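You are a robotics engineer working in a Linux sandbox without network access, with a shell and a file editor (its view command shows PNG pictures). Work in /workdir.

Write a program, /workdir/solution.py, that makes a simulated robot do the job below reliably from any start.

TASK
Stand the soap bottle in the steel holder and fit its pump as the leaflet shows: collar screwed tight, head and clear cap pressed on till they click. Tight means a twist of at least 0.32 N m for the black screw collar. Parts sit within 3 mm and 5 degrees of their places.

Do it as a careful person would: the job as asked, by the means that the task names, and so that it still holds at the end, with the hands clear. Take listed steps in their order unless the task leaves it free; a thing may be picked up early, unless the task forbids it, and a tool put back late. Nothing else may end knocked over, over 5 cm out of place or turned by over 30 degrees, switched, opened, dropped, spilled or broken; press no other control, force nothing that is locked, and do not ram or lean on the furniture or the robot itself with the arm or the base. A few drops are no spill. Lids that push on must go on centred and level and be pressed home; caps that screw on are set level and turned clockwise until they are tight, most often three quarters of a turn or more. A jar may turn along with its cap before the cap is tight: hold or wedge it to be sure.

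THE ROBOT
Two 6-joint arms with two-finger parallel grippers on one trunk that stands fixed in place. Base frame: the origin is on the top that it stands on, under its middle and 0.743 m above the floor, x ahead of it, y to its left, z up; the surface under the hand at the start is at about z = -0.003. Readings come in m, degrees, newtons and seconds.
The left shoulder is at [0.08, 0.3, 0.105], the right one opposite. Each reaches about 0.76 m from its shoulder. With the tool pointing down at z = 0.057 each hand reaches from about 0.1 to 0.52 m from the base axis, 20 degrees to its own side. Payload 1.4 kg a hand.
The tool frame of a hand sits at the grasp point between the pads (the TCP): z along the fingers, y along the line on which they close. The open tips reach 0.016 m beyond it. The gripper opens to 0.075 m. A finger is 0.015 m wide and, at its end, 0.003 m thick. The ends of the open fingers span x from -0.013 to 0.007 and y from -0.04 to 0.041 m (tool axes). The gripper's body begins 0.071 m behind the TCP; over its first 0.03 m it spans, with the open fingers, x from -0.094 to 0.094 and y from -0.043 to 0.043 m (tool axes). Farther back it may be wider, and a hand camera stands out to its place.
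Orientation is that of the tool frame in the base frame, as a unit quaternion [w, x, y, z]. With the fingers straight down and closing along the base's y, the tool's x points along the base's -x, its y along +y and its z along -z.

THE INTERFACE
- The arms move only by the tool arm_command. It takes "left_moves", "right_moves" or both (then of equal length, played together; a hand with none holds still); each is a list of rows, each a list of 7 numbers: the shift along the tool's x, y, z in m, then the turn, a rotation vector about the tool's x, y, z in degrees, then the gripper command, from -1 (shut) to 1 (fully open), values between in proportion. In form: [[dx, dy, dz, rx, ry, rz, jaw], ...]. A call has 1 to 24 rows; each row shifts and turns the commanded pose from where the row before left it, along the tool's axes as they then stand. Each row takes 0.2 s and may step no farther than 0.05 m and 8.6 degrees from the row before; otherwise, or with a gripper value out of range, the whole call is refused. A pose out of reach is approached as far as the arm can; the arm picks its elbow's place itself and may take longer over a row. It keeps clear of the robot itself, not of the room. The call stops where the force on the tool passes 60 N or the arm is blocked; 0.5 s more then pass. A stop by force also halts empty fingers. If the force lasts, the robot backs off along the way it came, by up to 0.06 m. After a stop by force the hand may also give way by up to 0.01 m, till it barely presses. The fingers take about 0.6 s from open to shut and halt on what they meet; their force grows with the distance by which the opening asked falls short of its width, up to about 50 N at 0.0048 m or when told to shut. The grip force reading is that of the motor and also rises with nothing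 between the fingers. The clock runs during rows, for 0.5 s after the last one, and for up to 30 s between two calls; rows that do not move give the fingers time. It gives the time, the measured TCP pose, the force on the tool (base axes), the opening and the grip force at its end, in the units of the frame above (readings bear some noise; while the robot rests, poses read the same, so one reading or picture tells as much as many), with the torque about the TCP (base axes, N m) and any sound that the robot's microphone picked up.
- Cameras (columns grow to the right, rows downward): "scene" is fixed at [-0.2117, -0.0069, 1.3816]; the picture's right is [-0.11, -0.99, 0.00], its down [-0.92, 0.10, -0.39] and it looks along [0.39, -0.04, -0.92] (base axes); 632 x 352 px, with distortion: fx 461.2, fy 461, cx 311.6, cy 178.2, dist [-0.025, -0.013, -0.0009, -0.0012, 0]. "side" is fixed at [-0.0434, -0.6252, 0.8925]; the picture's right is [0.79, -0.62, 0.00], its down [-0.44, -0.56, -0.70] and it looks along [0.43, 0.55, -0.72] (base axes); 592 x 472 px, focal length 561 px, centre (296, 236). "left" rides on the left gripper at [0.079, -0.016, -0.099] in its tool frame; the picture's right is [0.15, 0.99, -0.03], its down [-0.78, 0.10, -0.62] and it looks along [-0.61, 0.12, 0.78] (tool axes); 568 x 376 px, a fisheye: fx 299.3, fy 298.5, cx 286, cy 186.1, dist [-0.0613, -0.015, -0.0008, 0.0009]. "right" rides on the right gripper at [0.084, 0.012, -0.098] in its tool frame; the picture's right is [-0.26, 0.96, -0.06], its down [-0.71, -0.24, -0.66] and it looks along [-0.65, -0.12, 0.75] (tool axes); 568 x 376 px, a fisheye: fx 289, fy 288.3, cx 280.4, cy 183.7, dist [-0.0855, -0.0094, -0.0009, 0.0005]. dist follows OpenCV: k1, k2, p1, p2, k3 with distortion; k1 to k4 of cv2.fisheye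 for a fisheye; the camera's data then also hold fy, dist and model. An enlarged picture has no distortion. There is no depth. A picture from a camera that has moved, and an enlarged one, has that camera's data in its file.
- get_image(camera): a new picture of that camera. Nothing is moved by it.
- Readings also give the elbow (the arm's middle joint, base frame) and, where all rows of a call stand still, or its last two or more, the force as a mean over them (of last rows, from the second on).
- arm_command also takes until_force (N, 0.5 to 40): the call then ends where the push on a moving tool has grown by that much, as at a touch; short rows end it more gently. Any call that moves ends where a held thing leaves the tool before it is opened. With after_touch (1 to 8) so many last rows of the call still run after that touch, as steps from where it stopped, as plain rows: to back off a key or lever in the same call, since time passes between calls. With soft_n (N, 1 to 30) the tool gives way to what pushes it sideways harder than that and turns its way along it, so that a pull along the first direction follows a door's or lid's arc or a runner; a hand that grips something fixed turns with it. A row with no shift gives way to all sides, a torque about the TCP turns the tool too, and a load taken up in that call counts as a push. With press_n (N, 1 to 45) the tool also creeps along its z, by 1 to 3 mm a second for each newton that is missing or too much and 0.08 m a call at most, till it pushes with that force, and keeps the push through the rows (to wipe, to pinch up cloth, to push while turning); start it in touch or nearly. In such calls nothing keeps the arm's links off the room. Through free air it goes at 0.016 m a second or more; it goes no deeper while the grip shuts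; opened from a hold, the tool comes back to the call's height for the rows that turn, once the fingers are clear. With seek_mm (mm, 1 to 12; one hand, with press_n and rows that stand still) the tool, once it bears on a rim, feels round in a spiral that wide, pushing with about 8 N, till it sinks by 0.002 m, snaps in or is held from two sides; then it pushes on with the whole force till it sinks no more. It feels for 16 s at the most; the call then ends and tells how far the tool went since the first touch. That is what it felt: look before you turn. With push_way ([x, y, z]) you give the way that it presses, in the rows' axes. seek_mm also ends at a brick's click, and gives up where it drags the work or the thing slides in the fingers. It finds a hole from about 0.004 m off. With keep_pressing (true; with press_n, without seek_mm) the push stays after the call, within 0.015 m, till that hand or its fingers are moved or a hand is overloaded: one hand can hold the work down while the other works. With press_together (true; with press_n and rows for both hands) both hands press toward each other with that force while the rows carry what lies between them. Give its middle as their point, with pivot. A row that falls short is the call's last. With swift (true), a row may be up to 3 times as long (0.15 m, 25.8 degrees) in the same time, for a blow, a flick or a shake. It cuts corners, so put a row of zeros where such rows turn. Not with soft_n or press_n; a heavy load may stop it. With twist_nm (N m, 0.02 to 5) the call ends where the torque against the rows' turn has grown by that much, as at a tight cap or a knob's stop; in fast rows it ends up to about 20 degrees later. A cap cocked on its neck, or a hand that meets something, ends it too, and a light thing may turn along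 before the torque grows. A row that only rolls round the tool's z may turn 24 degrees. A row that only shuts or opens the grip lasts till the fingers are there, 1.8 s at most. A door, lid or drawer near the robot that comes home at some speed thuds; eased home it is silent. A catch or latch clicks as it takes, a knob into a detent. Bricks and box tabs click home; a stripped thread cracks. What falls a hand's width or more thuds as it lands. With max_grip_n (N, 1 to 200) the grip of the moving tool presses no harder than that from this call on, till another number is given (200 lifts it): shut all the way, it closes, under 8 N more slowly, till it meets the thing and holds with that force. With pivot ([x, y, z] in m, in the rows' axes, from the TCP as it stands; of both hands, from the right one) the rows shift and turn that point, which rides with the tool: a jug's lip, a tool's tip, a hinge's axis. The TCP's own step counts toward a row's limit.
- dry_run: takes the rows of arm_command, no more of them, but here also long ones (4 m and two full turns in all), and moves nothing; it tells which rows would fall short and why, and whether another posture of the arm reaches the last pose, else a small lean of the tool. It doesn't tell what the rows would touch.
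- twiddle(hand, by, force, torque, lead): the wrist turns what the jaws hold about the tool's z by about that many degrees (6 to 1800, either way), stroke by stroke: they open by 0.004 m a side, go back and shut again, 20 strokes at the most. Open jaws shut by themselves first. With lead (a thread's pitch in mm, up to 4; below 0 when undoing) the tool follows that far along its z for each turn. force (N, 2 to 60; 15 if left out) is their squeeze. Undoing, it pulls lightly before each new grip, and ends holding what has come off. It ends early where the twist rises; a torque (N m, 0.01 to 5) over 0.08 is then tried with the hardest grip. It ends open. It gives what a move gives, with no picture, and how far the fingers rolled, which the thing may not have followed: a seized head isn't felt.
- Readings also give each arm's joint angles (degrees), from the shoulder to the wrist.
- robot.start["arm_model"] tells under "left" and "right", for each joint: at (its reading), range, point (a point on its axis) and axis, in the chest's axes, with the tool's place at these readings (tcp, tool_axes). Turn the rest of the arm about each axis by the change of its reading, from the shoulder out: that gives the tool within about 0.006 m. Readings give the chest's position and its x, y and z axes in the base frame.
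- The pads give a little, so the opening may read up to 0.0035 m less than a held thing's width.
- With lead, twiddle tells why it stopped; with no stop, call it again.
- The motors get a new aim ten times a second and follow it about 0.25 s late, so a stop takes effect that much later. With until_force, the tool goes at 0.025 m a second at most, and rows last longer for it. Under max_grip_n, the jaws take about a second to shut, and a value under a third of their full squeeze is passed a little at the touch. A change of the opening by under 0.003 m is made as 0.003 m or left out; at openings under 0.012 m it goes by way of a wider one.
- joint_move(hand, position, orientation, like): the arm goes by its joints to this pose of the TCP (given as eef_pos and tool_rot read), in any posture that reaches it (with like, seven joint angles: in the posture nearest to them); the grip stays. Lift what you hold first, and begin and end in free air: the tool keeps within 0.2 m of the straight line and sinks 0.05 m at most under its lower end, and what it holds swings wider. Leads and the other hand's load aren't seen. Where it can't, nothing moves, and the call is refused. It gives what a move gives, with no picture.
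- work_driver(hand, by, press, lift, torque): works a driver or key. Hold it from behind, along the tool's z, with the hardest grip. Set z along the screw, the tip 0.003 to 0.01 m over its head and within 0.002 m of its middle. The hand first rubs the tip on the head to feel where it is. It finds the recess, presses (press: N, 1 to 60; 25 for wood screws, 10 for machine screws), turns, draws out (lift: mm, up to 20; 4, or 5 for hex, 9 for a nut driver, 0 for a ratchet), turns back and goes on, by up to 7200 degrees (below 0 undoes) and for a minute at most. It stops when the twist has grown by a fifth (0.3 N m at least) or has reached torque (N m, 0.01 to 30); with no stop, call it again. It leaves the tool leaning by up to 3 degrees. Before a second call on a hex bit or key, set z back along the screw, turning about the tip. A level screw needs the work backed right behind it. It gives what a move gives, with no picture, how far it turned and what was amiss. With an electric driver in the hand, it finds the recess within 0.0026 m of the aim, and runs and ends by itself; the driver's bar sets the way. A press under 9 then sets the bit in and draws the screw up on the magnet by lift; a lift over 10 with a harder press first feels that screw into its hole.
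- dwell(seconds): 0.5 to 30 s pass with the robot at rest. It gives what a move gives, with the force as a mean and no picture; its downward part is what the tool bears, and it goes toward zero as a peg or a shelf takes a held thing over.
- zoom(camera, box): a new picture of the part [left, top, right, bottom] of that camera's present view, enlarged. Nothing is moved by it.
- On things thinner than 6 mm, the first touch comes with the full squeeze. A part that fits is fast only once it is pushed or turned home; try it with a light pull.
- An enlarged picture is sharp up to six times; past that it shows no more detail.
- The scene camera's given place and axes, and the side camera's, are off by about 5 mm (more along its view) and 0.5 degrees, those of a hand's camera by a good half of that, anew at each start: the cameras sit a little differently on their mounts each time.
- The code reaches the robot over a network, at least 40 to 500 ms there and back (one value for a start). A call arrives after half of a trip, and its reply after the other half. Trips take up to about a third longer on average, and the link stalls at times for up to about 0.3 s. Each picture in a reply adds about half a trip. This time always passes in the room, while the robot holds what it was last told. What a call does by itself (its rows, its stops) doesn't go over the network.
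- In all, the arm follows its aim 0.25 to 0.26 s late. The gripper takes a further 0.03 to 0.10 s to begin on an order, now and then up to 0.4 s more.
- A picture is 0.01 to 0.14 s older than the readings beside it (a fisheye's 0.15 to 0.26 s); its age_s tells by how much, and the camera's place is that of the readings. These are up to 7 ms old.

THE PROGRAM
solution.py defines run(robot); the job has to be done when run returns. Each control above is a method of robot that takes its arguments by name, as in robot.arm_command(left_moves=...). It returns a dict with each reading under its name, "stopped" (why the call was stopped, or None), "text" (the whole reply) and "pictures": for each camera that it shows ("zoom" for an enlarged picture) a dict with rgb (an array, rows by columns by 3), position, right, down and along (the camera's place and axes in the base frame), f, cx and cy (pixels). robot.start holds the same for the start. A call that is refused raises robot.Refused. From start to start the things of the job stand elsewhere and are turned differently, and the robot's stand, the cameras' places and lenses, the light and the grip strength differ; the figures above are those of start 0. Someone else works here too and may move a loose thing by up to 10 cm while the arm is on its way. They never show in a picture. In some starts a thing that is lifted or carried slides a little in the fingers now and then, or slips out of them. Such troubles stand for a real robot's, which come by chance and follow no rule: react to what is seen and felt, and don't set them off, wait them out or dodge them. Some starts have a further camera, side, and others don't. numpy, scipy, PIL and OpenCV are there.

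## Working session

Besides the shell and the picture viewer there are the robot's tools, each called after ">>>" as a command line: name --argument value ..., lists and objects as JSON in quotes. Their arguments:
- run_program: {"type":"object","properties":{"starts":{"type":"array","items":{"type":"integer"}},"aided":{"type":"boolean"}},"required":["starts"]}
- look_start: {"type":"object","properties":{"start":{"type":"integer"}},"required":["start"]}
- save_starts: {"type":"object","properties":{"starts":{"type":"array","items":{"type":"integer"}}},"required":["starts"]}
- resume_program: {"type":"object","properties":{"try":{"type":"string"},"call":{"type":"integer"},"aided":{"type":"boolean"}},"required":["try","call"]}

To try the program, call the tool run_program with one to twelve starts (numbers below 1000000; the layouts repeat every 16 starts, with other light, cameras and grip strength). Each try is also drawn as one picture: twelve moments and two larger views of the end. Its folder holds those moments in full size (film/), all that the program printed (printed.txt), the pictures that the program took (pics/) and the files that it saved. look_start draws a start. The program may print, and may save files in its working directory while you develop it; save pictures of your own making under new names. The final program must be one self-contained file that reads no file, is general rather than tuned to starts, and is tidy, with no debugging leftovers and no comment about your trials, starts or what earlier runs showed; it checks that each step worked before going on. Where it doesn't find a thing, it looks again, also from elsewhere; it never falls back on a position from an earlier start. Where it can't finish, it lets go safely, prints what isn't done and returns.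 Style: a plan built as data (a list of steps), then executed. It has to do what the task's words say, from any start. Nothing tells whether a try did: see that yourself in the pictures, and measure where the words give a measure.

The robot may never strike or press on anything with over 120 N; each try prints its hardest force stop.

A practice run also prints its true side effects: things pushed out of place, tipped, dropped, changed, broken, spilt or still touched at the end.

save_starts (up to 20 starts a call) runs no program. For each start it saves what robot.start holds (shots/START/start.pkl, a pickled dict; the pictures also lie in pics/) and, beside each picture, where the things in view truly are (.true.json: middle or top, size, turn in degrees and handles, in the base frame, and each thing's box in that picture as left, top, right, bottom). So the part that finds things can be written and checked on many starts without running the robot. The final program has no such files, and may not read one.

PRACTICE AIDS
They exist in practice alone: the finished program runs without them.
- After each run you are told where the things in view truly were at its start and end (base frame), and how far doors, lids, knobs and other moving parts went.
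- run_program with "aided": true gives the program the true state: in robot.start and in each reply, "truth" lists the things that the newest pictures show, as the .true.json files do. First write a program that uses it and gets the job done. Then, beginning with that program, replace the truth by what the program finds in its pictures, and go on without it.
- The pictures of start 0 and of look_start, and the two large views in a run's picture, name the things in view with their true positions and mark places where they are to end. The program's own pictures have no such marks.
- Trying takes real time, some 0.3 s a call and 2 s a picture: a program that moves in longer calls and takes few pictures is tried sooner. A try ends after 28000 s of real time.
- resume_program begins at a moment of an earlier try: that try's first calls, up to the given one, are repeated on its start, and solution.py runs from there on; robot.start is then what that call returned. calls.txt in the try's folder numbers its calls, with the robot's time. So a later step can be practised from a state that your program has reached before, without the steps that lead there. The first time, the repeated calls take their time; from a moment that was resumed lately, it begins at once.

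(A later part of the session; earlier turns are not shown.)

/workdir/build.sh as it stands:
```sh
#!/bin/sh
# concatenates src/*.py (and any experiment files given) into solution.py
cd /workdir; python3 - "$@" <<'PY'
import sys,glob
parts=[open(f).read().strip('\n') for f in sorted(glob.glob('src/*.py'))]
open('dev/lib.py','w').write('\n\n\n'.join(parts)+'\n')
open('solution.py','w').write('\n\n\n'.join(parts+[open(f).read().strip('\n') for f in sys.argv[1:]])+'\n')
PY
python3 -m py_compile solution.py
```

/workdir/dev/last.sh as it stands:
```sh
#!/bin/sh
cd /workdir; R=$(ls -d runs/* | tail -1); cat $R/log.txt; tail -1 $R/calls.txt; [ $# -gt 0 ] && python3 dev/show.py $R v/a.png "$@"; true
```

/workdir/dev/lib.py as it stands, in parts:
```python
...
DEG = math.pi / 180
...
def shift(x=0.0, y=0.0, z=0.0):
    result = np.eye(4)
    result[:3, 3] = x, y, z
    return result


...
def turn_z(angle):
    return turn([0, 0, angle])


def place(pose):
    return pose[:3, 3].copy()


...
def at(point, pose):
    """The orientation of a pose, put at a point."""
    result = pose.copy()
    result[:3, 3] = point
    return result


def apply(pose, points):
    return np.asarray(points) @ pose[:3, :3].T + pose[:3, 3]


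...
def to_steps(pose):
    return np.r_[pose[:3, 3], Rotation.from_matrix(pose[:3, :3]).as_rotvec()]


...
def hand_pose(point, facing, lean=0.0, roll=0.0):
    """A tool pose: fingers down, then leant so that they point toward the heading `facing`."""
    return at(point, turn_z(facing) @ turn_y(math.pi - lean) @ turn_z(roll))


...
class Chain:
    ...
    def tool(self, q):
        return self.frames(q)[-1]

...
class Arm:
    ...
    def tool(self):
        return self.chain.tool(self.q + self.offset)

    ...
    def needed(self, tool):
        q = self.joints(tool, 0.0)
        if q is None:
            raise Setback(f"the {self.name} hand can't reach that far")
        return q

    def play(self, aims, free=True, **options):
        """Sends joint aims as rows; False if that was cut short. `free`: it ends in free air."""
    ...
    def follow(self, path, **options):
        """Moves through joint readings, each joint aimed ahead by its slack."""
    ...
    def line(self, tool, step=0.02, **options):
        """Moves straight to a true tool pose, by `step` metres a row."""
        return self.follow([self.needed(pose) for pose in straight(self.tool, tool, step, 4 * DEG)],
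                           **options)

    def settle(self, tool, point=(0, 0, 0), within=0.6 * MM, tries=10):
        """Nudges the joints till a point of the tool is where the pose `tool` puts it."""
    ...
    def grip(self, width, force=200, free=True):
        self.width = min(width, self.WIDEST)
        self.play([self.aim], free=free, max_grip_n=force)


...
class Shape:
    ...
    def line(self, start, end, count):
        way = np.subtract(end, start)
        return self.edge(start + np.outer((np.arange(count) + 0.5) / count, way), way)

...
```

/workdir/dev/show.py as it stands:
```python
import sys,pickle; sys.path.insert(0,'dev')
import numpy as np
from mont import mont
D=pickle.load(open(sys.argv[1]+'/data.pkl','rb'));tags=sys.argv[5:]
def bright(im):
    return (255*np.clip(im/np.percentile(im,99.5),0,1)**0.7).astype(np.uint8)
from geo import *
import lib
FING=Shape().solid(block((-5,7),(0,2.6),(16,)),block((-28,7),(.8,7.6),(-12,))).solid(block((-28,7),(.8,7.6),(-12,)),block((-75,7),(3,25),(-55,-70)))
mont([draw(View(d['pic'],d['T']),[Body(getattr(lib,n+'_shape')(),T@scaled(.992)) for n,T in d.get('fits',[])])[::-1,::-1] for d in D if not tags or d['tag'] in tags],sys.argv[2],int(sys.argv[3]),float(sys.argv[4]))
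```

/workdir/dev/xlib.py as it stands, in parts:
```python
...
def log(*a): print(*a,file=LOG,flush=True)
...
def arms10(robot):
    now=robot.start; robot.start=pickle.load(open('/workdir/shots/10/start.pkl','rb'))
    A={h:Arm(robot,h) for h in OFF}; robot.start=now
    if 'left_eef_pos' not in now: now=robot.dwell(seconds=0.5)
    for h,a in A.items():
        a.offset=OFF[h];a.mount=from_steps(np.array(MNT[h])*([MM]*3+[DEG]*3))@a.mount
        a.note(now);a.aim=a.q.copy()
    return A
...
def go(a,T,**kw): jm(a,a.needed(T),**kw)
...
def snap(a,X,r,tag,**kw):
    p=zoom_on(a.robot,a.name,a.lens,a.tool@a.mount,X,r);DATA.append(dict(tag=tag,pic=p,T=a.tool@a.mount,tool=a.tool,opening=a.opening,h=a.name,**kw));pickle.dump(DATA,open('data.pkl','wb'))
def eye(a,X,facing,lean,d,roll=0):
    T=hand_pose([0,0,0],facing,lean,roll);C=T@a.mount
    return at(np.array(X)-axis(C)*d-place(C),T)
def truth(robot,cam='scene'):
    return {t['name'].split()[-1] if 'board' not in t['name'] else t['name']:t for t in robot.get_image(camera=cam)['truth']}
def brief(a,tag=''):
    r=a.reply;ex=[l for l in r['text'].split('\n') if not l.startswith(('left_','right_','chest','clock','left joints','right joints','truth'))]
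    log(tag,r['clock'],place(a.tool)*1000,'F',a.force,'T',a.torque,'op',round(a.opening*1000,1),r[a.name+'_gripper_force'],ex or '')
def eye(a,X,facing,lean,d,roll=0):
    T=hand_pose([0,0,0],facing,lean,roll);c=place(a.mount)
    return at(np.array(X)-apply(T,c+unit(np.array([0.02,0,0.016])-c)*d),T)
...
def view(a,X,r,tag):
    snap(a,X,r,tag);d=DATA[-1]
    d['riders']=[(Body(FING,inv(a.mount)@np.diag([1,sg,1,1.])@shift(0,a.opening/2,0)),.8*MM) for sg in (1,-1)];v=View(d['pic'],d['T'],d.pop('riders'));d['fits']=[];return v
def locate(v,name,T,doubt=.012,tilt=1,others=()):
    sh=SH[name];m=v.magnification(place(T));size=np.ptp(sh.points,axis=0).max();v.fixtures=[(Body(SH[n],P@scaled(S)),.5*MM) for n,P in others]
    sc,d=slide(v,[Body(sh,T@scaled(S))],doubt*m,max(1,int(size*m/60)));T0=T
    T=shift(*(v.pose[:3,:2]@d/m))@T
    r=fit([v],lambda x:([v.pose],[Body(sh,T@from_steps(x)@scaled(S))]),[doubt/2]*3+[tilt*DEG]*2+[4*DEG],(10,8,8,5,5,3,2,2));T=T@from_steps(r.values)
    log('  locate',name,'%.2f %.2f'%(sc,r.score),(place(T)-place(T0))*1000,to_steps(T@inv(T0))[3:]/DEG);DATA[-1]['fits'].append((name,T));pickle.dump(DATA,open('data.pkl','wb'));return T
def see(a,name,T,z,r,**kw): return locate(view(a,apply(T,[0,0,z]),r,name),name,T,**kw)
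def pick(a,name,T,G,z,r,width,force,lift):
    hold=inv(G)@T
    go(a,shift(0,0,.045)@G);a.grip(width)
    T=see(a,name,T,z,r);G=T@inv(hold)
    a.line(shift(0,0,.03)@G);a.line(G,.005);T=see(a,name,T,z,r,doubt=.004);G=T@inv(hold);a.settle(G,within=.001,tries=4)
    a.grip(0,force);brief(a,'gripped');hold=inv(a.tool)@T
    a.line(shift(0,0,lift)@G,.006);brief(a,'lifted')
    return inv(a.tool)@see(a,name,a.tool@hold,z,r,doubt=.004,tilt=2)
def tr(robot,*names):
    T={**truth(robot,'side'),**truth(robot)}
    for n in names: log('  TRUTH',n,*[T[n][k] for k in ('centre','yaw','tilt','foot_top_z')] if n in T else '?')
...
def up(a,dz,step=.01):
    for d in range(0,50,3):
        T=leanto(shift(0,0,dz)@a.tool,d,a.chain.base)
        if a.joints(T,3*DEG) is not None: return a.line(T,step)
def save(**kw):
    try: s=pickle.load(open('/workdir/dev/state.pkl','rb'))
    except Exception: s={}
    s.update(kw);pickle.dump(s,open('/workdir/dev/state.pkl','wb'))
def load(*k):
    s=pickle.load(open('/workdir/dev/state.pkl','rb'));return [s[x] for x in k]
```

```bash
cd /workdir && dev/last.sh 5 0.5 side collar | cut -c1-400
```

```text
CUT of reach, approached as far as the arm can: row 1 (row 1: the arm would meet the robot's body; short by 0.012 m and 1.0 degrees)
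right_eef_pos: [0.2501, -0.0096, 0.1169]
right_tool_rot: [0.11, -0.466, 0.875, 0.068]
right_wrist_force: [-0.2, 2.4, 3.0]
right_ft_torque: [-0.11, 0.06, -0.02]
right_opening: 0.0602
right_gripper_force: 0.0
right_joint angles: [56.3, 12.1, 0.0, 92.3, 60.7, 89.1, 0.4]
right_elbow: [0.102, -0.237, 0.3628]
left joints allow a turn about the tool's z of: [130.0, -130.0]
chest position: [-0.0002, -0.0, 0.105]
chest axes: [[1.0, 0.0, 0.0], [0.0, 1.0, 0.0], [0.0, 0.0, 1.0]]
  locate collar 0.47 0.59 [-0.38  1.9   0.74] [-0.65  0.42 -0.01]
grip 154.1 [256.16 -17.49 120.53] F [-0.8 -3.2 -0.5] T [ 0.02 -0.04  0.  ] op 35.9 54.8 
 r-35 lag[-0.17  0.99 -0.99  0.68  0.21  0.64] 156.1 [256.47 -20.07 119.8 ] F [-4.2 -6.8 -0.7] T [ 0.09 -0.07  0.12] op 35.9 54.7 
 r0 lag[-0.1   0.52 -0.34  0.22  0.81  0.86] 158.0 [257.06 -19.75 119.44] F [ 0.2  1.1 -0.2] T [-0.05 -0.05  0.04] op 35.9 54.8 
 r35 lag[-0.15 -0.95  1.14 -1.23  0.83  0.75] 160.0 [256.73 -19.54 119.57] F [3.6 4.5 3. ] T [ 0.05 -0.06  0.11] op 35.9 54.9 
 r70 lag[ 0.03 -0.58  0.68 -0.9   0.57  1.05] 162.2 [256.48 -20.31 119.4 ] F [-1.2 -1.5 -0.5] T [ 0.09 -0.05  0.13] op 35.9 54.3 
  TRUTH collar [0.256, -0.017, 0.113] -32.0 0 [0.1, 0.126]
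  TRUTH bottle [0.256, -0.018, 0.053] -101.0 0 [0.001, 0.106]
  TRUTH holder [0.256, -0.018, 0.006] 171.0 0 [-0.01, 0.022]
open 163.3 [256.39 -20.01 119.5 ] F [2.3 3.5 0.3] T [-0.14  0.01  0.09] op 55.1 0.1 
  locate collar 0.49 0.64 [ 0.7  -0.   -0.67] [-0.33 -0.35  0.  ]
grip 174.2 [255.96 -17.8  119.06] F [1.6 3.5 0.6] T [-0.03  0.05  0.07] op 36.2 54.3 
 r-35 lag[-0.09  0.74 -0.96  0.55  0.12  0.63] 176.2 [256.24 -19.98 117.73] F [ -4.9 -10.4  -0.1] T [ 0.13 -0.05  0.1 ] op 36.2 55.3 
 r0 lag[-0.1   0.75 -0.93  0.59  0.24  0.44] 178.2 [256.43 -19.84 117.63] F [-4.7 -4.5  0.6] T [-0.02  0.    0.11] op 36.2 55.4 
 r35 lag[-0.09 -0.9   0.8  -0.87  0.58  0.57] 180.1 [257.21 -19.06 117.74] F [2.8 4.6 1.5] T [ 0.03 -0.01  0.07] op 36.2 54.5 
 r70 lag[-0.05 -0.53  0.37 -0.51  0.35  0.73] 182.1 [256.61 -19.12 117.75] F [6.7 7.8 4. ] T [-0.08  0.06  0.09] op 36.2 54.8 
  TRUTH collar [0.256, -0.017, 0.112] -172.0 1 [0.099, 0.125]
  TRUTH bottle [0.256, -0.018, 0.054] -101.0 1 [0.001, 0.106]
  TRUTH holder [0.256, -0.018, 0.006] 171.0 0 [-0.01, 0.022]
open 183.2 [256.98 -19.52 117.66] F [2.  2.8 0.6] T [-0.09  0.    0.04] op 55.1 0.1 
  locate collar 0.47 0.64 [-0.6   0.6  -1.72] [-0.42 -0.15  0.  ]
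grip 197.3 [256.68 -16.73 118.59] F [ 0.2 -1.5  0.8] T [ 0.02 -0.01  0.01] op 36.2 55.2 
 r-35 lag[-0.16  0.95 -0.81  0.66  0.6   0.64] 199.3 [256.99 -19.   117.86] F [-3.6 -6.5  0.4] T [ 0.06 -0.1   0.08] op 36.2 55.2 
 r0 lag[-0.18  0.66 -0.49  0.23  1.08  0.53] 201.2 [256.86 -19.66 117.25] F [-6.4 -9.3 -0.6] T [ 0.11 -0.09  0.12] op 36.2 55.5 
 r35 lag[-0.09 -0.39  0.46 -0.69  1.06  0.71] 203.2 [257.3  -19.98 117.33] F [3.8 5.4 3.1] T [-0.05  0.07  0.12] op 36.2 55.1 
 r70 lag[ 0.04 -0.91  1.26 -1.46  0.92  1.07] 205.2 [257.46 -20.37 117.44] F [3.3 3.2 1.5] T [-0.04 -0.05  0.1 ] op 36.2 54.7 
  TRUTH collar [0.256, -0.018, 0.111] 49.0 0 [0.098, 0.124]
  TRUTH bottle [0.256, -0.018, 0.053] -101.0 0 [0.001, 0.106]
  TRUTH holder [0.256, -0.018, 0.006] 171.0 0 [-0.01, 0.022]
open 206.3 [257.19 -19.66 117.41] F [3.4 4.2 1.7] T [-0.2   0.03  0.09] op 55.1 0.1 
  locate collar 0.49 0.62 [ 1.04 -0.85 -1.14] [-0.51  0.13 -0.01]
grip 220.3 [256.02 -18.23 115.89] F [1.2 3.6 1.4] T [ 0.01 -0.02  0.  ] op 35.9 55.2 
 r-35 lag[-0.21  1.25 -1.55  0.96  0.32  0.83] 222.3 [256.02 -20.59 115.3 ] F [-2.1 -4.3  0.1] T [-0.04  0.05  0.12] op 35.9 54.5 
 r0 lag[-0.1   1.05 -1.35  0.91  0.39  0.95] 224.2 [256.6  -20.36 114.72] F [-1.2 -1.1 -0.5] T [ 0.1  -0.01  0.13] op 35.9 54.8 
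 r35 lag[-0.04  0.04 -0.41  0.05  0.25  0.86] 226.2 [256.76 -20.25 115.09] F [3.9 6.  2.3] T [-0.04  0.1   0.06] op 35.9 54.9 
 r70 lag[ 0.12 -0.4   0.16 -0.4  -0.14  1.01] 228.4 [257.14 -20.14 114.87] F [3.5 5.9 3.2] T [-0.09 -0.02  0.13] op 35.9 54.9 
  TRUTH collar [0.256, -0.017, 0.11] -90.0 1 [0.096, 0.123]
  TRUTH bottle [0.256, -0.018, 0.054] -101.0 1 [0.001, 0.106]
  TRUTH holder [0.256, -0.018, 0.006] 171.0 0 [-0.01, 0.022]
open 229.5 [256.94 -20.33 115.84] F [2.8 4.4 2.9] T [-0.02  0.05  0.05] op 54.8 0.1 
  locate collar 0.47 0.60 [-0.91  0.58 -0.84] [-0.5  0.2  0. ]
grip 242.2 [255.84 -17.63 114.77] F [1.7 1.1 0.3] T [ 0.05 -0.02 -0.02] op 35.9 55.0 
 r-35 lag[-0.14  0.95 -1.21  0.77  0.41  1.14] 244.2 [256.25 -19.8  114.21] F [-1.2  1.3  0.4] T [ 0.01 -0.02  0.06] op 35.9 55.3 
 r0 lag[-0.    0.99 -1.33  0.86  0.34  1.2 ] 246.1 [256.1  -20.25 113.63] F [-2.3 -2.8 -0.7] T [-0.05 -0.01  0.07] op 35.9 55.5 
 r35 lag[-0.2  -0.13 -0.24 -0.1   0.38  0.82] 248.1 [255.9  -19.66 113.92] F [3.8 5.1 3.1] T [-0.04  0.08  0.09] op 35.9 55.1 
 r70 lag[-0.17 -0.13 -0.14 -0.11  0.58  0.73] 250.1 [255.7  -19.23 113.93] F [6.4 4.9 3.6] T [-0.04  0.06  0.13] op 35.9 54.9 
  TRUTH collar [0.256, -0.017, 0.109] 130.0 1 [0.095, 0.122]
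  TRUTH bottle [0.256, -0.018, 0.054] -101.0 1 [0.001, 0.107]
  TRUTH holder [0.256, -0.018, 0.006] 171.0 0 [-0.01, 0.022]
open 251.2 [255.6  -19.13 113.94] F [2.5 3.4 1.6] T [-0.11  0.    0.01] op 54.8 0.1 
  TRUTH collar [0.257, -0.018, 0.108] 132.0 0 [0.095, 0.121]
  TRUTH bottle [0.257, -0.018, 0.053] -99.0 0 [0.001, 0.106]
  TRUTH holder [0.256, -0.018, 0.006] 171.0 0 [-0.01, 0.022]
  TRUTH pump [0.257, -0.017, 0.078] -40.0 0 [0.009, 0.146]
249 251.4 s get_image
```

View /workdir/v/a.png

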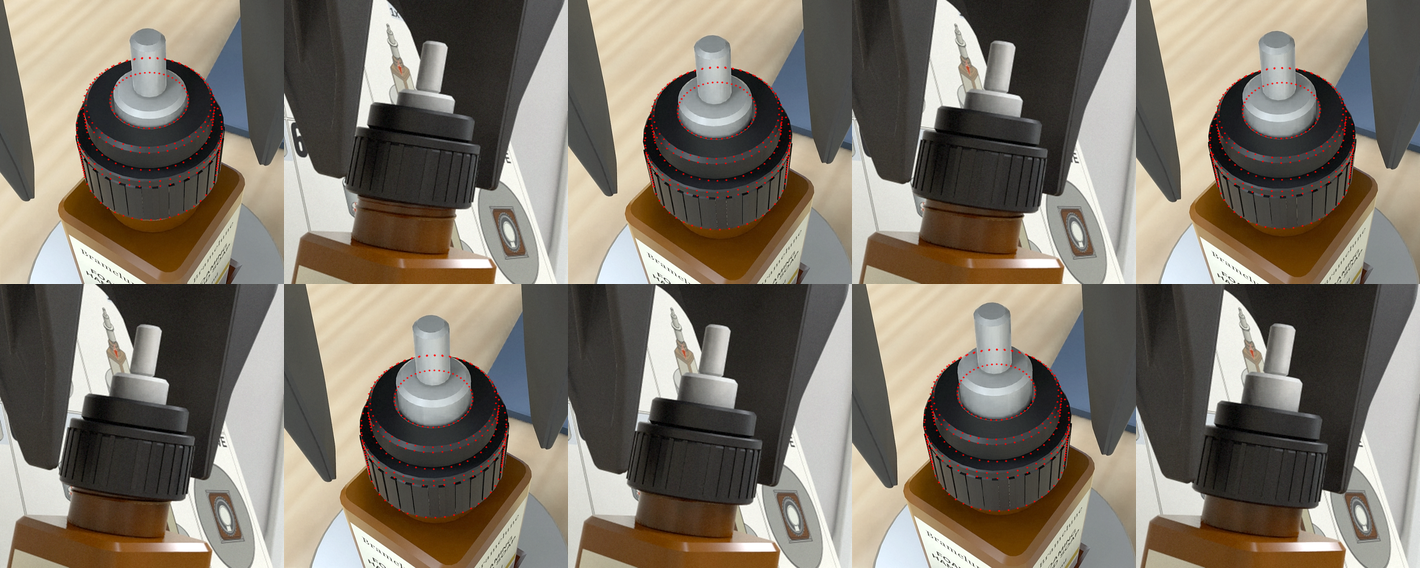

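```bash
cd /workdir && cat > dev/x8.py <<'EOF'
def run(robot):
    A=arms10(robot);L,R=A['left'],A['right'];R.width=.055
    H,B,P=load('H','B','P');C=shift(.256,-.0178,.0945)
    G=lambda r,dz=0:hand_pose(place(C)+[0,0,.019+dz],55*DEG,0,r*DEG)
    r0=70;n=0
    for k in range(4):
        R.follow([R.needed(G(r)) for r in np.arange(r0,-70.1,-5)]);R.settle(G(-70),tries=3)
        C=shift(*place(see(R,'collar',C,.013,.035,doubt=.004)));R.settle(G(-70),tries=4)
        R.grip(0,200);brief(R,'grip')
        for a in range(-70,70,7):
            ok=R.follow([R.needed(G(r,-(r+70)/360*.003)) for r in (a+3.5,a+7)],free=False);r0=a+7
            if R.torque[2]>.16: brief(R,' r%d lag%s'%(r0,(R.aim-R.q)/DEG));tr(robot,'collar','holder');n+=1
            if n>7 or not ok: break
        tr(robot,'collar','bottle','holder')
        R.grip(.055);brief(R,'open');snap(L,place(H)+[0,0,.125],.04,'side')
        if n>7: break
    tr(robot,'collar','bottle','holder','pump')
EOF
./build.sh dev/xlib.py dev/x8.py
```

```text
(no output)
```

>>> resume_program --try "014_start10" --call 249 --aided true

```text
start 10: the program ran to its end; ended at 337 s after 101 calls; force stops 0; side effects: the hand isn't clear of pump engine; picture: runs/015_start10/film.png
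truly, at the start (base frame, m): steel holder middle [0.256, -0.018, 0.006], turned 171.0 degrees; hand soap bottle middle [0.358, 0.14, 0.05], turned -110.0 degrees; foaming pump middle [0.348, 0.202, 0.07], turned -2.0 degrees; black screw collar middle [0.325, -0.275, 0.011], turned 64.0 degrees; white pump head middle [0.266, -0.172, 0.008], turned -69.0 degrees; clear cap middle [0.223, -0.261, 0.016], turned 108.0 degrees; pump leaflet middle [0.517, -0.305, 0.121], turned -88.0 degrees; bottle board middle [0.306, 0.167, 0.044], turned -88.0 degrees; cap board middle [0.264, -0.235, -0.006], turned -71.0 degrees
truly, at the end (base frame, m): steel holder middle [0.25, -0.017, 0.006], turned 133.0 degrees; hand soap bottle middle [0.25, -0.017, 0.053], turned -139.0 degrees; foaming pump middle [0.25, -0.017, 0.078], turned -79.0 degrees; black screw collar middle [0.25, -0.017, 0.106], turned -157.0 degrees; white pump head middle [0.266, -0.172, 0.008], turned -69.0 degrees; clear cap middle [0.223, -0.261, 0.016], turned -170.0 degrees; bottle board middle [0.305, 0.166, 0.044], turned -88.0 degrees; cap board middle [0.264, -0.235, -0.006], turned -71.0 degrees; pump leaflet middle [0.517, -0.305, 0.121], turned -88.0 degrees
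```

```bash
cd /workdir && dev/last.sh 5 0.5 side collar | cut -c1-400
```

```text
  locate collar 0.44 0.63 [0.57 0.68 0.37] [-0.3  -0.56  0.02]
grip 262.3 [256.73 -17.57 113.54] F [-1.  -2.7 -0.6] T [ 0.04  0.   -0.04] op 35.9 55.1 
  TRUTH collar [0.256, -0.017, 0.107] -7.0 0 [0.094, 0.12]
  TRUTH bottle [0.256, -0.018, 0.053] -101.0 0 [0.001, 0.106]
  TRUTH holder [0.256, -0.018, 0.006] 171.0 0 [-0.01, 0.022]
open 282.8 [255.76 -19.95 112.42] F [0.4 1.  0.1] T [-0.12  0.    0.08] op 54.8 0.0 
  locate collar 0.44 0.61 [-1.11 -1.06 -1.16] [-0.62  0.16  0.  ]
grip 296.8 [256.81 -18.17 112.56] F [-0.3 -1.1  0.6] T [ 0.07  0.02 -0.06] op 35.9 55.4 
 r42 lag[-0.22 -0.84  0.77 -0.72  0.66  2.8 ] 312.4 [256.78 -20.27 111.48] F [4.2 4.4 1. ] T [0.14 0.   0.32] op 35.9 54.2 
  TRUTH collar [0.256, -0.017, 0.106] -115.0 1 [0.093, 0.12]
  TRUTH holder [0.256, -0.018, 0.006] 171.0 0 [-0.01, 0.022]
 r49 lag[-0.22 -0.58  0.52 -0.47  0.53  3.79] 313.5 [256.38 -20.81 111.85] F [8.1 7.9 2.2] T [-0.02  0.13  0.54] op 35.9 54.3 
  TRUTH collar [0.255, -0.018, 0.107] -121.0 0 [0.094, 0.12]
  TRUTH holder [0.256, -0.018, 0.006] 168.0 0 [-0.01, 0.022]
 r56 lag[-0.35 -0.64  0.63 -0.64  0.51  3.65] 314.6 [255.22 -20.44 111.94] F [3.3 3.8 1.2] T [ 0.11 -0.02  0.42] op 35.9 54.8 
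  TRUTH collar [0.255, -0.018, 0.107] -128.0 0 [0.094, 0.12]
  TRUTH holder [0.255, -0.018, 0.006] 162.0 0 [-0.01, 0.022]
 r63 lag[-0.48 -0.63  0.69 -0.83  0.48  3.53] 315.8 [253.87 -20.26 112.33] F [1.6 2.7 1.8] T [0.07 0.04 0.49] op 35.9 54.5 
  TRUTH collar [0.253, -0.017, 0.107] -135.0 0 [0.094, 0.12]
  TRUTH holder [0.253, -0.018, 0.006] 155.0 0 [-0.01, 0.022]
 r70 lag[-0.4  -0.59  0.7  -0.92  0.11  3.6 ] 316.9 [252.91 -20.07 112.79] F [2.4 3.2 1.2] T [ 0.1  -0.08  0.43] op 35.9 54.7 
  TRUTH collar [0.252, -0.017, 0.108] -141.0 0 [0.095, 0.121]
  TRUTH holder [0.252, -0.018, 0.006] 149.0 0 [-0.01, 0.022]
  TRUTH collar [0.252, -0.017, 0.108] -141.0 0 [0.095, 0.121]
  TRUTH bottle [0.252, -0.018, 0.055] -123.0 0 [0.002, 0.107]
  TRUTH holder [0.252, -0.018, 0.006] 149.0 0 [-0.01, 0.022]
open 318.4 [254.71 -19.   113.16] F [2.2 5.1 2.1] T [-0.09  0.05  0.07] op 54.8 0.0 
  locate collar 0.39 0.59 [-3.23  1.03  1.12] [ 0.2  -0.13 -0.03]
grip 331.8 [252.3  -17.35 113.11] F [ 0.7  1.7 -0.6] T [ 0.03 -0.01  0.  ] op 35.9 54.8 
 r-63 lag[-0.39  1.11 -1.33  0.79 -0.13  2.8 ] 332.8 [252.46 -18.17 113.29] F [-1.4 -1.9  0.5] T [-0.02  0.08  0.42] op 35.9 55.0 
  TRUTH collar [0.251, -0.017, 0.107] -145.0 0 [0.094, 0.12]
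  TRUTH holder [0.251, -0.018, 0.006] 146.0 0 [-0.01, 0.022]
 r-56 lag[-0.41  0.96 -1.09  0.41  0.31  2.99] 333.9 [251.7  -18.39 113.4 ] F [-3.7 -8.1  0.1] T [ 0.01 -0.03  0.4 ] op 35.9 55.1 
  TRUTH collar [0.251, -0.017, 0.107] -151.0 0 [0.094, 0.12]
  TRUTH holder [0.251, -0.018, 0.006] 139.0 0 [-0.01, 0.022]
 r-49 lag[-0.6   1.04 -1.1   0.48  0.22  3.13] 335.2 [251.47 -17.91 113.85] F [-3.6 -6.  -0.8] T [-0.05  0.01  0.37] op 35.9 54.8 
  TRUTH collar [0.251, -0.017, 0.108] -158.0 0 [0.095, 0.121]
  TRUTH holder [0.25, -0.017, 0.006] 133.0 0 [-0.01, 0.022]
  TRUTH collar [0.251, -0.017, 0.108] -158.0 0 [0.095, 0.121]
  TRUTH bottle [0.25, -0.017, 0.055] -139.0 0 [0.002, 0.107]
  TRUTH holder [0.25, -0.017, 0.006] 133.0 0 [-0.01, 0.022]
open 336.5 [250.17 -18.28 113.98] F [-2.1 -2.  -1.6] T [-0.02  0.05  0.07] op 54.8 0.1 
  TRUTH collar [0.25, -0.017, 0.106] -157.0 0 [0.093, 0.119]
  TRUTH bottle [0.25, -0.017, 0.053] -139.0 0 [0.001, 0.106]
  TRUTH holder [0.25, -0.017, 0.006] 133.0 0 [-0.01, 0.022]
  TRUTH pump [0.25, -0.017, 0.078] -79.0 0 [0.009, 0.146]
350 336.7 s get_image
```

```bash
cd /workdir
cat >> dev/xlib.py <<'EOF'
KP=np.array([80,80,80,10,10,10.])
def jac(a,q,point):
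    T=a.chain.tool(q+a.offset);p=apply(inv(T),point);J=[]
    for e in np.eye(6):
        U=a.chain.tool(q+a.offset+1e-5*e);J.append(np.r_[apply(U,p)-point,to_steps(U@inv(T))[3:]]/1e-5)
    return np.array(J).T
def ff(a,q,point,F): return jac(a,q,point)[:3].T@np.array(F)/KP
KD=[]
def kd(a):
    KD.append((a.aim-a.q,-jac(a,a.q,place(a.tool)).T@np.r_[a.force,a.torque]));log('    lag',KD[-1][0]/DEG,'tau',KD[-1][1])
EOF
cat > dev/x8.py <<'EOF'
def run(robot):
    A=arms10(robot);L,R=A['left'],A['right'];R.width=.055
    H,B,P=load('H','B','P');C=shift(.250,-.017,.093)
    G=lambda r,dz=0:hand_pose(place(C)+[0,0,.019+dz],55*DEG,0,r*DEG)
    R.line(G(-20));C=shift(*place(see(R,'collar',C,.013,.035,doubt=.004)));R.settle(G(-20),tries=4)
    R.grip(0,200);brief(R,'grip');q0=R.q
    for f in (5,10,15,20,25):
        R.play([q0+ff(R,q0,place(C),[0,0,-x]) for x in (f-2.5,f,f,f)],free=False);brief(R,'f%d'%f);kd(R)
    for r in np.arange(-18.5,-5,1.5):
        q=q0+R.needed(G(r))-R.needed(G(-20));R.play([q+ff(R,q,place(C),[0,0,-25])]*3,free=False);brief(R,'r%g'%r);kd(R);tr(robot,'collar','holder')
    R.play([R.q+(R.aim-R.q)*x for x in (.75,.5,.25,0)]);R.grip(.055);brief(R,'open')
    tr(robot,'collar','bottle','holder','pump')
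EOF
./build.sh dev/xlib.py dev/x8.py
```

```text
(no output)
```

>>> resume_program --try "015_start10" --call 350 --aided true

```text
start 10: the program ran to its end; ended at 365 s after 43 calls; force stops 0; side effects: the hand isn't clear of pump engine; picture: runs/016_start10/film.png
truly, at the start (base frame, m): steel holder middle [0.256, -0.018, 0.006], turned 171.0 degrees; hand soap bottle middle [0.358, 0.14, 0.05], turned -110.0 degrees; foaming pump middle [0.348, 0.202, 0.07], turned -2.0 degrees; black screw collar middle [0.325, -0.275, 0.011], turned 64.0 degrees; white pump head middle [0.266, -0.172, 0.008], turned -69.0 degrees; clear cap middle [0.223, -0.261, 0.016], turned 108.0 degrees; pump leaflet middle [0.517, -0.305, 0.121], turned -88.0 degrees; bottle board middle [0.306, 0.167, 0.044], turned -88.0 degrees; cap board middle [0.264, -0.235, -0.006], turned -71.0 degrees
truly, at the end (base frame, m): steel holder middle [0.25, -0.017, 0.006], turned 133.0 degrees; hand soap bottle middle [0.25, -0.017, 0.053], turned -139.0 degrees; foaming pump middle [0.25, -0.017, 0.078], turned -80.0 degrees; black screw collar middle [0.25, -0.017, 0.106], turned -168.0 degrees; white pump head middle [0.266, -0.172, 0.008], turned -69.0 degrees; clear cap middle [0.223, -0.261, 0.016], turned -170.0 degrees; bottle board middle [0.305, 0.166, 0.044], turned -88.0 degrees; cap board middle [0.264, -0.235, -0.006], turned -71.0 degrees; pump leaflet middle [0.517, -0.305, 0.121], turned -88.0 degrees
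```

```bash
cd /workdir && dev/last.sh | cut -c1-300
```

```text
  locate collar 0.46 0.60 [ 1.77 -2.39 -0.58] [-0.43 -0.07  0.  ]
grip 343.6 [250.52 -21.52 107.92] F [-0.6  0.2 -0.6] T [-0.01  0.02 -0.05] op 35.9 55.3 
f5 345.1 [251.09 -21.35 106.78] F [0.3 1.  3.6] T [-0.14 -0.01  0.01] op 35.9 54.8 
    lag [ 0.22  1.15  0.52 -0.9   0.03  0.04] tau [-0.12  1.03  0.87 -0.04  0.08  0.01]
f10 346.5 [250.79 -20.95 105.88] F [-0.1  0.5  8.3] T [-0.16 -0.07  0.03] op 35.9 54.9 
    lag [ 0.21  2.19  1.21 -2.06  0.24  0.03] tau [-0.15  2.54  1.7  -0.39  0.18  0.01]
f15 347.8 [250.51 -20.45 105.48] F [ 0.5  1.7 13.3] T [-0.14  0.    0.09] op 35.9 54.6 
    lag [ 0.14  3.27  1.96 -3.24  0.6  -0.06] tau [-0.27  4.11  3.03 -0.32  0.14  0.08]
f20 349.2 [250.41 -20.35 104.68] F [ 0.6  1.4 16.9] T [-0.24  0.08  0.08] op 35.9 55.4 
    lag [ 0.18  4.34  2.62 -4.4   0.81 -0.02] tau [-0.18  5.13  3.6  -0.66  0.2   0.07]
f25 350.6 [250.31 -20.35 103.88] F [ 1.9  2.7 24. ] T [-0.21  0.01  0.09] op 35.9 54.8 
    lag [ 0.17  5.5   3.16 -5.46  1.17 -0.05] tau [-0.07  7.46  5.56 -0.5   0.39  0.12]
r-18.5 351.7 [250.58 -20.56 103.88] F [ 0.   1.9 21.4] T [-0.21  0.11  0.12] op 35.9 54.6 
    lag [ 0.13  5.56  3.08 -5.47  1.03  0.75] tau [-0.48  6.58  4.56 -0.84  0.07  0.08]
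  TRUTH collar [0.25, -0.017, 0.106] -158.0 0 [0.093, 0.119]
  TRUTH holder [0.25, -0.017, 0.006] 133.0 0 [-0.01, 0.022]
r-17 353.1 [250.48 -20.46 103.77] F [-0.3 -0.4 22.4] T [-0.2   0.17  0.14] op 35.9 54.8 
    lag [-0.    5.64  2.93 -5.38  1.06  0.91] tau [-0.15  6.87  4.24 -1.41  0.18  0.12]
  TRUTH collar [0.25, -0.017, 0.106] -159.0 0 [0.093, 0.119]
  TRUTH holder [0.25, -0.017, 0.006] 133.0 0 [-0.01, 0.022]
r-15.5 354.6 [250.45 -20.56 103.77] F [-0.3 -0.2 18.9] T [-0.18  0.1   0.08] op 35.9 55.0 
    lag [ 0.01  5.67  2.89 -5.38  0.94  0.78] tau [-0.13  5.81  3.61 -1.16  0.16  0.06]
  TRUTH collar [0.25, -0.017, 0.106] -161.0 0 [0.093, 0.119]
  TRUTH holder [0.25, -0.017, 0.006] 133.0 0 [-0.01, 0.022]
r-14 355.9 [250.43 -20.66 103.77] F [ 1.   1.  20.8] T [-0.26  0.23  0.08] op 35.9 55.2 
    lag [-0.01  5.71  2.82 -5.39  0.81  0.95] tau [ 0.01  6.27  4.27 -0.98  0.17  0.09]
  TRUTH collar [0.25, -0.017, 0.106] -162.0 0 [0.093, 0.119]
  TRUTH holder [0.25, -0.017, 0.006] 133.0 0 [-0.01, 0.022]
r-12.5 357.2 [250.41 -20.66 103.67] F [ 0.1 -0.4 21.9] T [-0.08  0.16  0.2 ] op 35.9 54.2 
    lag [-0.    5.62  2.91 -5.51  0.64  0.97] tau [-0.1   6.81  4.27 -1.25  0.12  0.2 ]
  TRUTH collar [0.25, -0.017, 0.106] -164.0 0 [0.093, 0.119]
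  TRUTH holder [0.25, -0.017, 0.006] 133.0 0 [-0.01, 0.022]
r-11 358.6 [250.48 -20.77 103.65] F [ 0.  -0.7 19.3] T [-0.19  0.14  0.13] op 35.9 55.0 
    lag [ 0.01  5.8   2.68 -5.32  0.46  1.18] tau [ 0.    5.9   3.59 -1.28  0.17  0.13]
  TRUTH collar [0.25, -0.017, 0.106] -165.0 0 [0.093, 0.119]
  TRUTH holder [0.25, -0.017, 0.006] 133.0 0 [-0.01, 0.022]
r-9.5 359.9 [250.46 -20.67 103.45] F [-2.8 -3.4 20.1] T [0.04 0.05 0.19] op 35.9 55.2 
    lag [-0.03  5.69  2.76 -5.42  0.28  1.55] tau [-0.32  6.39  3.08 -1.99 -0.03  0.13]
  TRUTH collar [0.25, -0.017, 0.106] -166.0 0 [0.093, 0.119]
  TRUTH holder [0.25, -0.017, 0.006] 133.0 0 [-0.01, 0.022]
r-8 361.2 [250.53 -20.87 103.45] F [-1.9 -3.5 20.1] T [-0.04  0.16  0.25] op 35.9 55.0 
    lag [-0.02  5.73  2.71 -5.41  0.15  1.58] tau [-0.11  6.26  3.05 -2.02  0.04  0.23]
  TRUTH collar [0.25, -0.017, 0.106] -168.0 0 [0.093, 0.119]
  TRUTH holder [0.25, -0.017, 0.006] 133.0 0 [-0.01, 0.022]
r-6.5 362.6 [250.53 -20.77 103.55] F [-0.8 -0.9 21.9] T [-0.13  0.22  0.31] op 35.9 54.9 
    lag [-0.15  5.68  2.79 -5.5   0.13  2.07] tau [-0.36  6.74  3.97 -1.56 -0.05  0.29]
  TRUTH collar [0.25, -0.017, 0.106] -168.0 0 [0.093, 0.119]
  TRUTH holder [0.25, -0.017, 0.006] 133.0 0 [-0.01, 0.022]
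open 365.1 [250.97 -22.24 107.04] F [0.3 1.6 1.7] T [-0.05 -0.01  0.07] op 55.1 0.0 
  TRUTH collar [0.25, -0.017, 0.106] -168.0 0 [0.093, 0.119]
  TRUTH bottle [0.25, -0.017, 0.053] -139.0 0 [0.001, 0.106]
  TRUTH holder [0.25, -0.017, 0.006] 133.0 0 [-0.01, 0.022]
  TRUTH pump [0.25, -0.017, 0.078] -80.0 0 [0.009, 0.146]
393 365.2 s get_image
```

```bash
cd /workdir && cat > dev/x8.py <<'EOF'
def run(robot):
    A=arms10(robot);L,R=A['left'],A['right'];R.width=.055
    C=shift(.250,-.017,.093)
    G=lambda r,dz=0:hand_pose(place(C)+[0,0,.021+dz],55*DEG,0,r*DEG)
    R.line(G(-20));C=shift(*place(see(R,'collar',C,.013,.035,doubt=.004)));R.settle(G(-20),tries=4)
    f=-55*DEG;d=np.array([math.cos(f),math.sin(f),0]);tip=np.array([.25,-.017,.022])-.04*d
    T=hand_pose(tip,f,55*DEG,90*DEG)@shift(0,0,-.016)
    L.grip(0);L.line(shift(*(-.06*d+[0,0,.06]))@T);L.line(shift(0,0,.01)@T);L.settle(shift(0,0,.006)@T,tries=3);q0=L.needed(T)
    L.play([q0+ff(L,q0,tip,[0,0,-x]) for x in range(1,26,2)],free=False);brief(L,'held');kd(L)
    def yaws():
        T={**truth(robot,'side'),**truth(robot)};return [T[k]['yaw'] for k in ('collar','bottle','holder','pump')]
    def sweep(rs):
        for r in rs:
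            q=q0+R.needed(G(r))-R.needed(G(-20));R.play([q]*3,free=False);y=yaws();log('r%g'%r,'lag %.2f Tz %.2f'%((R.aim-R.q)[5]/DEG,R.torque[2]),R.force,y[0]-y[1],y,R.reply.get('sound',''))
    R.grip(0,200);brief(R,'grip');q0=R.q
    sweep(range(-22,-50,-2));sweep(range(-44,-22,2))
    R.play([R.q]);R.grip(.055);robot.dwell(seconds=20);R.grip(0,200);sweep(range(-26,-16,2));brief(R)
    R.play([R.q]);R.grip(.055);log(yaws())
EOF
./build.sh dev/xlib.py dev/x8.py
```

```text
(no output)
```

>>> resume_program --try "016_start10" --call 393 --aided true

```text
start 10: the program ran to its end; ended at 450 s after 112 calls; force stops 0; side effects: pump holder is still touched; picture: runs/017_start10/film.png
truly, at the start (base frame, m): steel holder middle [0.256, -0.018, 0.006], turned 171.0 degrees; hand soap bottle middle [0.358, 0.14, 0.05], turned -110.0 degrees; foaming pump middle [0.348, 0.202, 0.07], turned -2.0 degrees; black screw collar middle [0.325, -0.275, 0.011], turned 64.0 degrees; white pump head middle [0.266, -0.172, 0.008], turned -69.0 degrees; clear cap middle [0.223, -0.261, 0.016], turned 108.0 degrees; pump leaflet middle [0.517, -0.305, 0.121], turned -88.0 degrees; bottle board middle [0.306, 0.167, 0.044], turned -88.0 degrees; cap board middle [0.264, -0.235, -0.006], turned -71.0 degrees
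truly, at the end (base frame, m): steel holder middle [0.248, -0.019, 0.006], turned 126.0 degrees; hand soap bottle middle [0.248, -0.019, 0.053], turned -146.0 degrees; foaming pump middle [0.248, -0.019, 0.078], turned -87.0 degrees; black screw collar middle [0.248, -0.019, 0.106], turned -174.0 degrees; white pump head middle [0.266, -0.172, 0.008], turned -69.0 degrees; clear cap middle [0.223, -0.261, 0.016], turned -170.0 degrees; bottle board middle [0.305, 0.166, 0.044], turned -88.0 degrees; cap board middle [0.264, -0.235, -0.006], turned -71.0 degrees; pump leaflet middle [0.517, -0.305, 0.121], turned -88.0 degrees
```

```bash
cd /workdir && dev/last.sh | cut -c1-300
```

```text
  locate collar 0.44 0.63 [ 0.55 -1.33 -0.51] [-0.51  0.13 -0.  ]
held 382.6 [214.57  28.76  23.49] F [ 1.2 -0.2 21.5] T [-0.19 -0.09 -0.03] op 0.0 42.3 
    lag [ 0.48  4.76  5.68 25.65 -7.54 -4.66] tau [-0.26  6.25  7.36  3.86 -1.32 -0.77]
grip 384.1 [251.35 -18.32 114.19] F [-1.7 -2.4  0.1] T [ 0.03 -0.01  0.01] op 35.9 54.8 
r-22 lag -0.37 Tz -0.07 [-0.2  0.5  0. ] -29.0 [-167.0, -138.0, 133.0, -79.0] 
r-24 lag -1.04 Tz -0.07 [1.4 4.5 0.9] -29.0 [-166.0, -137.0, 133.0, -78.0] 
r-26 lag -1.29 Tz -0.10 [1.8 3.2 1.9] -29.0 [-164.0, -135.0, 133.0, -76.0] 
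r-28 lag -2.57 Tz -0.35 [0.7 4.  1. ] -29.0 [-164.0, -135.0, 133.0, -76.0] 
r-30 lag -3.92 Tz -0.56 [2.2 6.7 3.1] -28.0 [-163.0, -135.0, 133.0, -76.0] 
r-32 lag -5.07 Tz -0.68 [2.7 5.1 1.3] -28.0 [-163.0, -135.0, 133.0, -75.0] 
r-34 lag -5.39 Tz -0.81 [3.6 4.6 1.3] -28.0 [-162.0, -134.0, 133.0, -75.0] 
r-36 lag -5.07 Tz -0.75 [ 1.3  3.2 -0.2] -27.0 [-161.0, -134.0, 133.0, -75.0] 
r-38 lag -4.79 Tz -0.68 [2.3 5.  1.7] -27.0 [-161.0, -134.0, 133.0, -75.0] 
r-40 lag -4.77 Tz -0.67 [2.4 5.2 2.2] -26.0 [-160.0, -134.0, 133.0, -75.0] 
r-42 lag -4.32 Tz -0.59 [3.4 4.6 0.6] -26.0 [-160.0, -134.0, 133.0, -75.0] 
r-44 lag -4.01 Tz -0.52 [ 1.5  2.9 -0.7] -25.0 [-159.0, -134.0, 133.0, -75.0] 
r-46 lag -3.70 Tz -0.52 [2.3 5.1 1.8] -25.0 [-159.0, -134.0, 133.0, -75.0] 
r-48 lag -4.11 Tz -0.54 [2.2 5.3 1.6] -24.0 [-158.0, -134.0, 133.0, -74.0] 
r-44 lag -0.66 Tz -0.08 [0.8 0.5 0.4] -24.0 [-158.0, -134.0, 133.0, -74.0] 
r-42 lag 0.38 Tz 0.06 [-0.3 -1.   0.7] -24.0 [-159.0, -135.0, 133.0, -75.0] 
r-40 lag 0.43 Tz 0.06 [0.4 0.4 0. ] -24.0 [-161.0, -137.0, 133.0, -77.0] 
r-38 lag 0.73 Tz 0.07 [-1.5 -3.3  0. ] -24.0 [-162.0, -138.0, 133.0, -79.0] 
r-36 lag 1.96 Tz 0.25 [-2.2 -5.1  0. ] -24.0 [-163.0, -139.0, 133.0, -79.0] 
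r-34 lag 3.44 Tz 0.47 [-2.3 -4.9  0.1] -24.0 [-163.0, -139.0, 133.0, -79.0] 
r-32 lag 4.88 Tz 0.71 [-1.  -3.9 -0.8] -25.0 [-164.0, -139.0, 133.0, -79.0] 
r-30 lag 5.39 Tz 0.82 [-2.4 -4.8  0.5] -25.0 [-165.0, -140.0, 133.0, -80.0] 
r-28 lag 5.62 Tz 0.84 [-1.7 -4.9 -0.1] -25.0 [-166.0, -141.0, 132.0, -81.0] 
r-26 lag 5.86 Tz 0.84 [-2.2 -6.2 -0.1] -25.0 [-167.0, -142.0, 131.0, -82.0] 
r-24 lag 6.03 Tz 0.88 [-3.  -4.8 -0.3] -26.0 [-169.0, -143.0, 130.0, -83.0] 
r-26 lag 3.94 Tz 0.59 [-2.7 -4.4 -0.4] -26.0 [-169.0, -143.0, 130.0, -83.0] 
r-24 lag 5.11 Tz 0.82 [-2.1 -5.4  0.3] -27.0 [-170.0, -143.0, 129.0, -84.0] 
r-22 lag 5.52 Tz 0.90 [-1.1 -2.9 -0.8] -27.0 [-171.0, -144.0, 128.0, -85.0] 
r-20 lag 5.78 Tz 0.91 [-1.8 -3.5  0.4] -27.0 [-172.0, -145.0, 127.0, -86.0] 
r-18 lag 5.94 Tz 0.91 [-1.7 -2.2  0.2] -28.0 [-174.0, -146.0, 126.0, -87.0] 
 447.8 [249.69 -20.15 114.97] F [-1.7 -2.2  0.2] T [-0.12  0.08  0.91] op 35.9 55.1 
[-174.0, -146.0, 126.0, -87.0]
505 450.0 s get_image
```

```bash
cd /workdir
cat > dev/x9.py <<'EOF'
def run(robot):
    A=arms10(robot);L,R=A['left'],A['right'];R.width=.055
    up(R,.03);up(R,.05)
    go(L,eye(L,[.25,-.017,.14],-59*DEG,70*DEG,.24))
    T={**truth(robot,'side'),**truth(robot)}['head'];Hd=at([*T['centre'][:2],-.002],turn_z((T['yaw']-90)*DEG));log(T)
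    R.line(hand_pose(place(Hd)+[0,0,.19],21*DEG,20*DEG));R.line(hand_pose(place(Hd)+[0,0,.07],21*DEG,20*DEG))
    T=truth(robot,'right')['head'];Hd=at([*T['centre'][:2],-.002],turn_z((T['yaw']-90)*DEG));log(T)
    hold=pick(R,'head',Hd,hand_pose(place(Hd)+[0,0,.012],(T['yaw']+90)*DEG,20*DEG)@shift(0,0,-.008),.01,.03,.05,25,.06)
    P=shift(.25,-.017,.106);C=shift(.25,-.017,.093)
    G=at(place(P)+[0,0,.055],turn_z(-139*DEG))@inv(hold);up(R,.1,.02);R.line(G);brief(R)
    for i in range(2):
        v=view(R,place(P)+[0,0,.035],.045,'both');Hh=locate(v,'head',R.tool@hold,.004);hold=inv(R.tool)@Hh;C=locate(v,'collar',C,others=[('head',Hh),('pump',P)]);P=locate(v,'pump',C@shift(0,0,.013),.002,others=[('head',Hh),('collar',C)])
        G=at(place(P)+[0,0,.050],turn_z(-139*DEG))@inv(hold);R.line(G,.005);R.settle(G,place(hold));tr(robot,'head','pump')
    snap(L,place(P)+[0,0,.04],.04,'side')
    save(P2=P,hhold=hold)
    log('CALLMARK',R.reply['clock'])
    G=at(place(P)+[0,0,.043],turn_z(-139*DEG))@inv(hold);R.line(G,.003);R.settle(G,place(hold));snap(L,place(P)+[0,0,.04],.03,'side')
    G=at(place(P)+[0,0,.032],turn_z(-139*DEG))@inv(hold);R.line(G,.002,free=False);brief(R,'down');tr(robot,'head','pump');snap(L,place(P)+[0,0,.04],.03,'side')
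    R.grip(0,200,free=False);q0=R.q
    for f in range(5,46,5):
        R.play([q0+ff(R,q0,place(P),[0,0,-x]) for x in (f-2.5,f,f)],free=False);brief(R,'f%d'%f);tr(robot,'head','pump')
        if 'click' in R.reply['text']: log(R.reply.keys());break
    snap(L,place(P)+[0,0,.04],.03,'side')
    R.play([R.q+(R.aim-R.q)*x for x in (.8,.6,.4,.2,0)]);R.grip(.05);brief(R,'open');tr(robot,'head','pump');snap(L,place(P)+[0,0,.04],.03,'side')
    up(R,.04);view(R,place(P)+[0,0,.025],.045,'both');snap(L,place(P)+[0,0,.025],.04,'side')
EOF
./build.sh dev/xlib.py dev/x9.py
```

```text
(no output)
```

>>> resume_program --try "016_start10" --call 393 --aided true

```text
start 10: the program ran to its end; ended at 422 s after 85 calls; force stops 0; side effects: none; picture: runs/018_start10/film.png
truly, at the start (base frame, m): steel holder middle [0.256, -0.018, 0.006], turned 171.0 degrees; hand soap bottle middle [0.358, 0.14, 0.05], turned -110.0 degrees; foaming pump middle [0.348, 0.202, 0.07], turned -2.0 degrees; black screw collar middle [0.325, -0.275, 0.011], turned 64.0 degrees; white pump head middle [0.266, -0.172, 0.008], turned -69.0 degrees; clear cap middle [0.223, -0.261, 0.016], turned 108.0 degrees; pump leaflet middle [0.517, -0.305, 0.121], turned -88.0 degrees; bottle board middle [0.306, 0.167, 0.044], turned -88.0 degrees; cap board middle [0.264, -0.235, -0.006], turned -71.0 degrees
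truly, at the end (base frame, m): steel holder middle [0.25, -0.017, 0.006], turned 133.0 degrees; hand soap bottle middle [0.251, -0.017, 0.053], turned -137.0 degrees; foaming pump middle [0.25, -0.017, 0.078], turned -78.0 degrees; black screw collar middle [0.251, -0.017, 0.106], turned -166.0 degrees; white pump head middle [0.248, -0.018, 0.145], turned -50.0 degrees; clear cap middle [0.223, -0.261, 0.016], turned -168.0 degrees; bottle board middle [0.305, 0.166, 0.044], turned -88.0 degrees; cap board middle [0.264, -0.235, -0.006], turned -71.0 degrees; pump leaflet middle [0.517, -0.305, 0.121], turned -88.0 degrees
```

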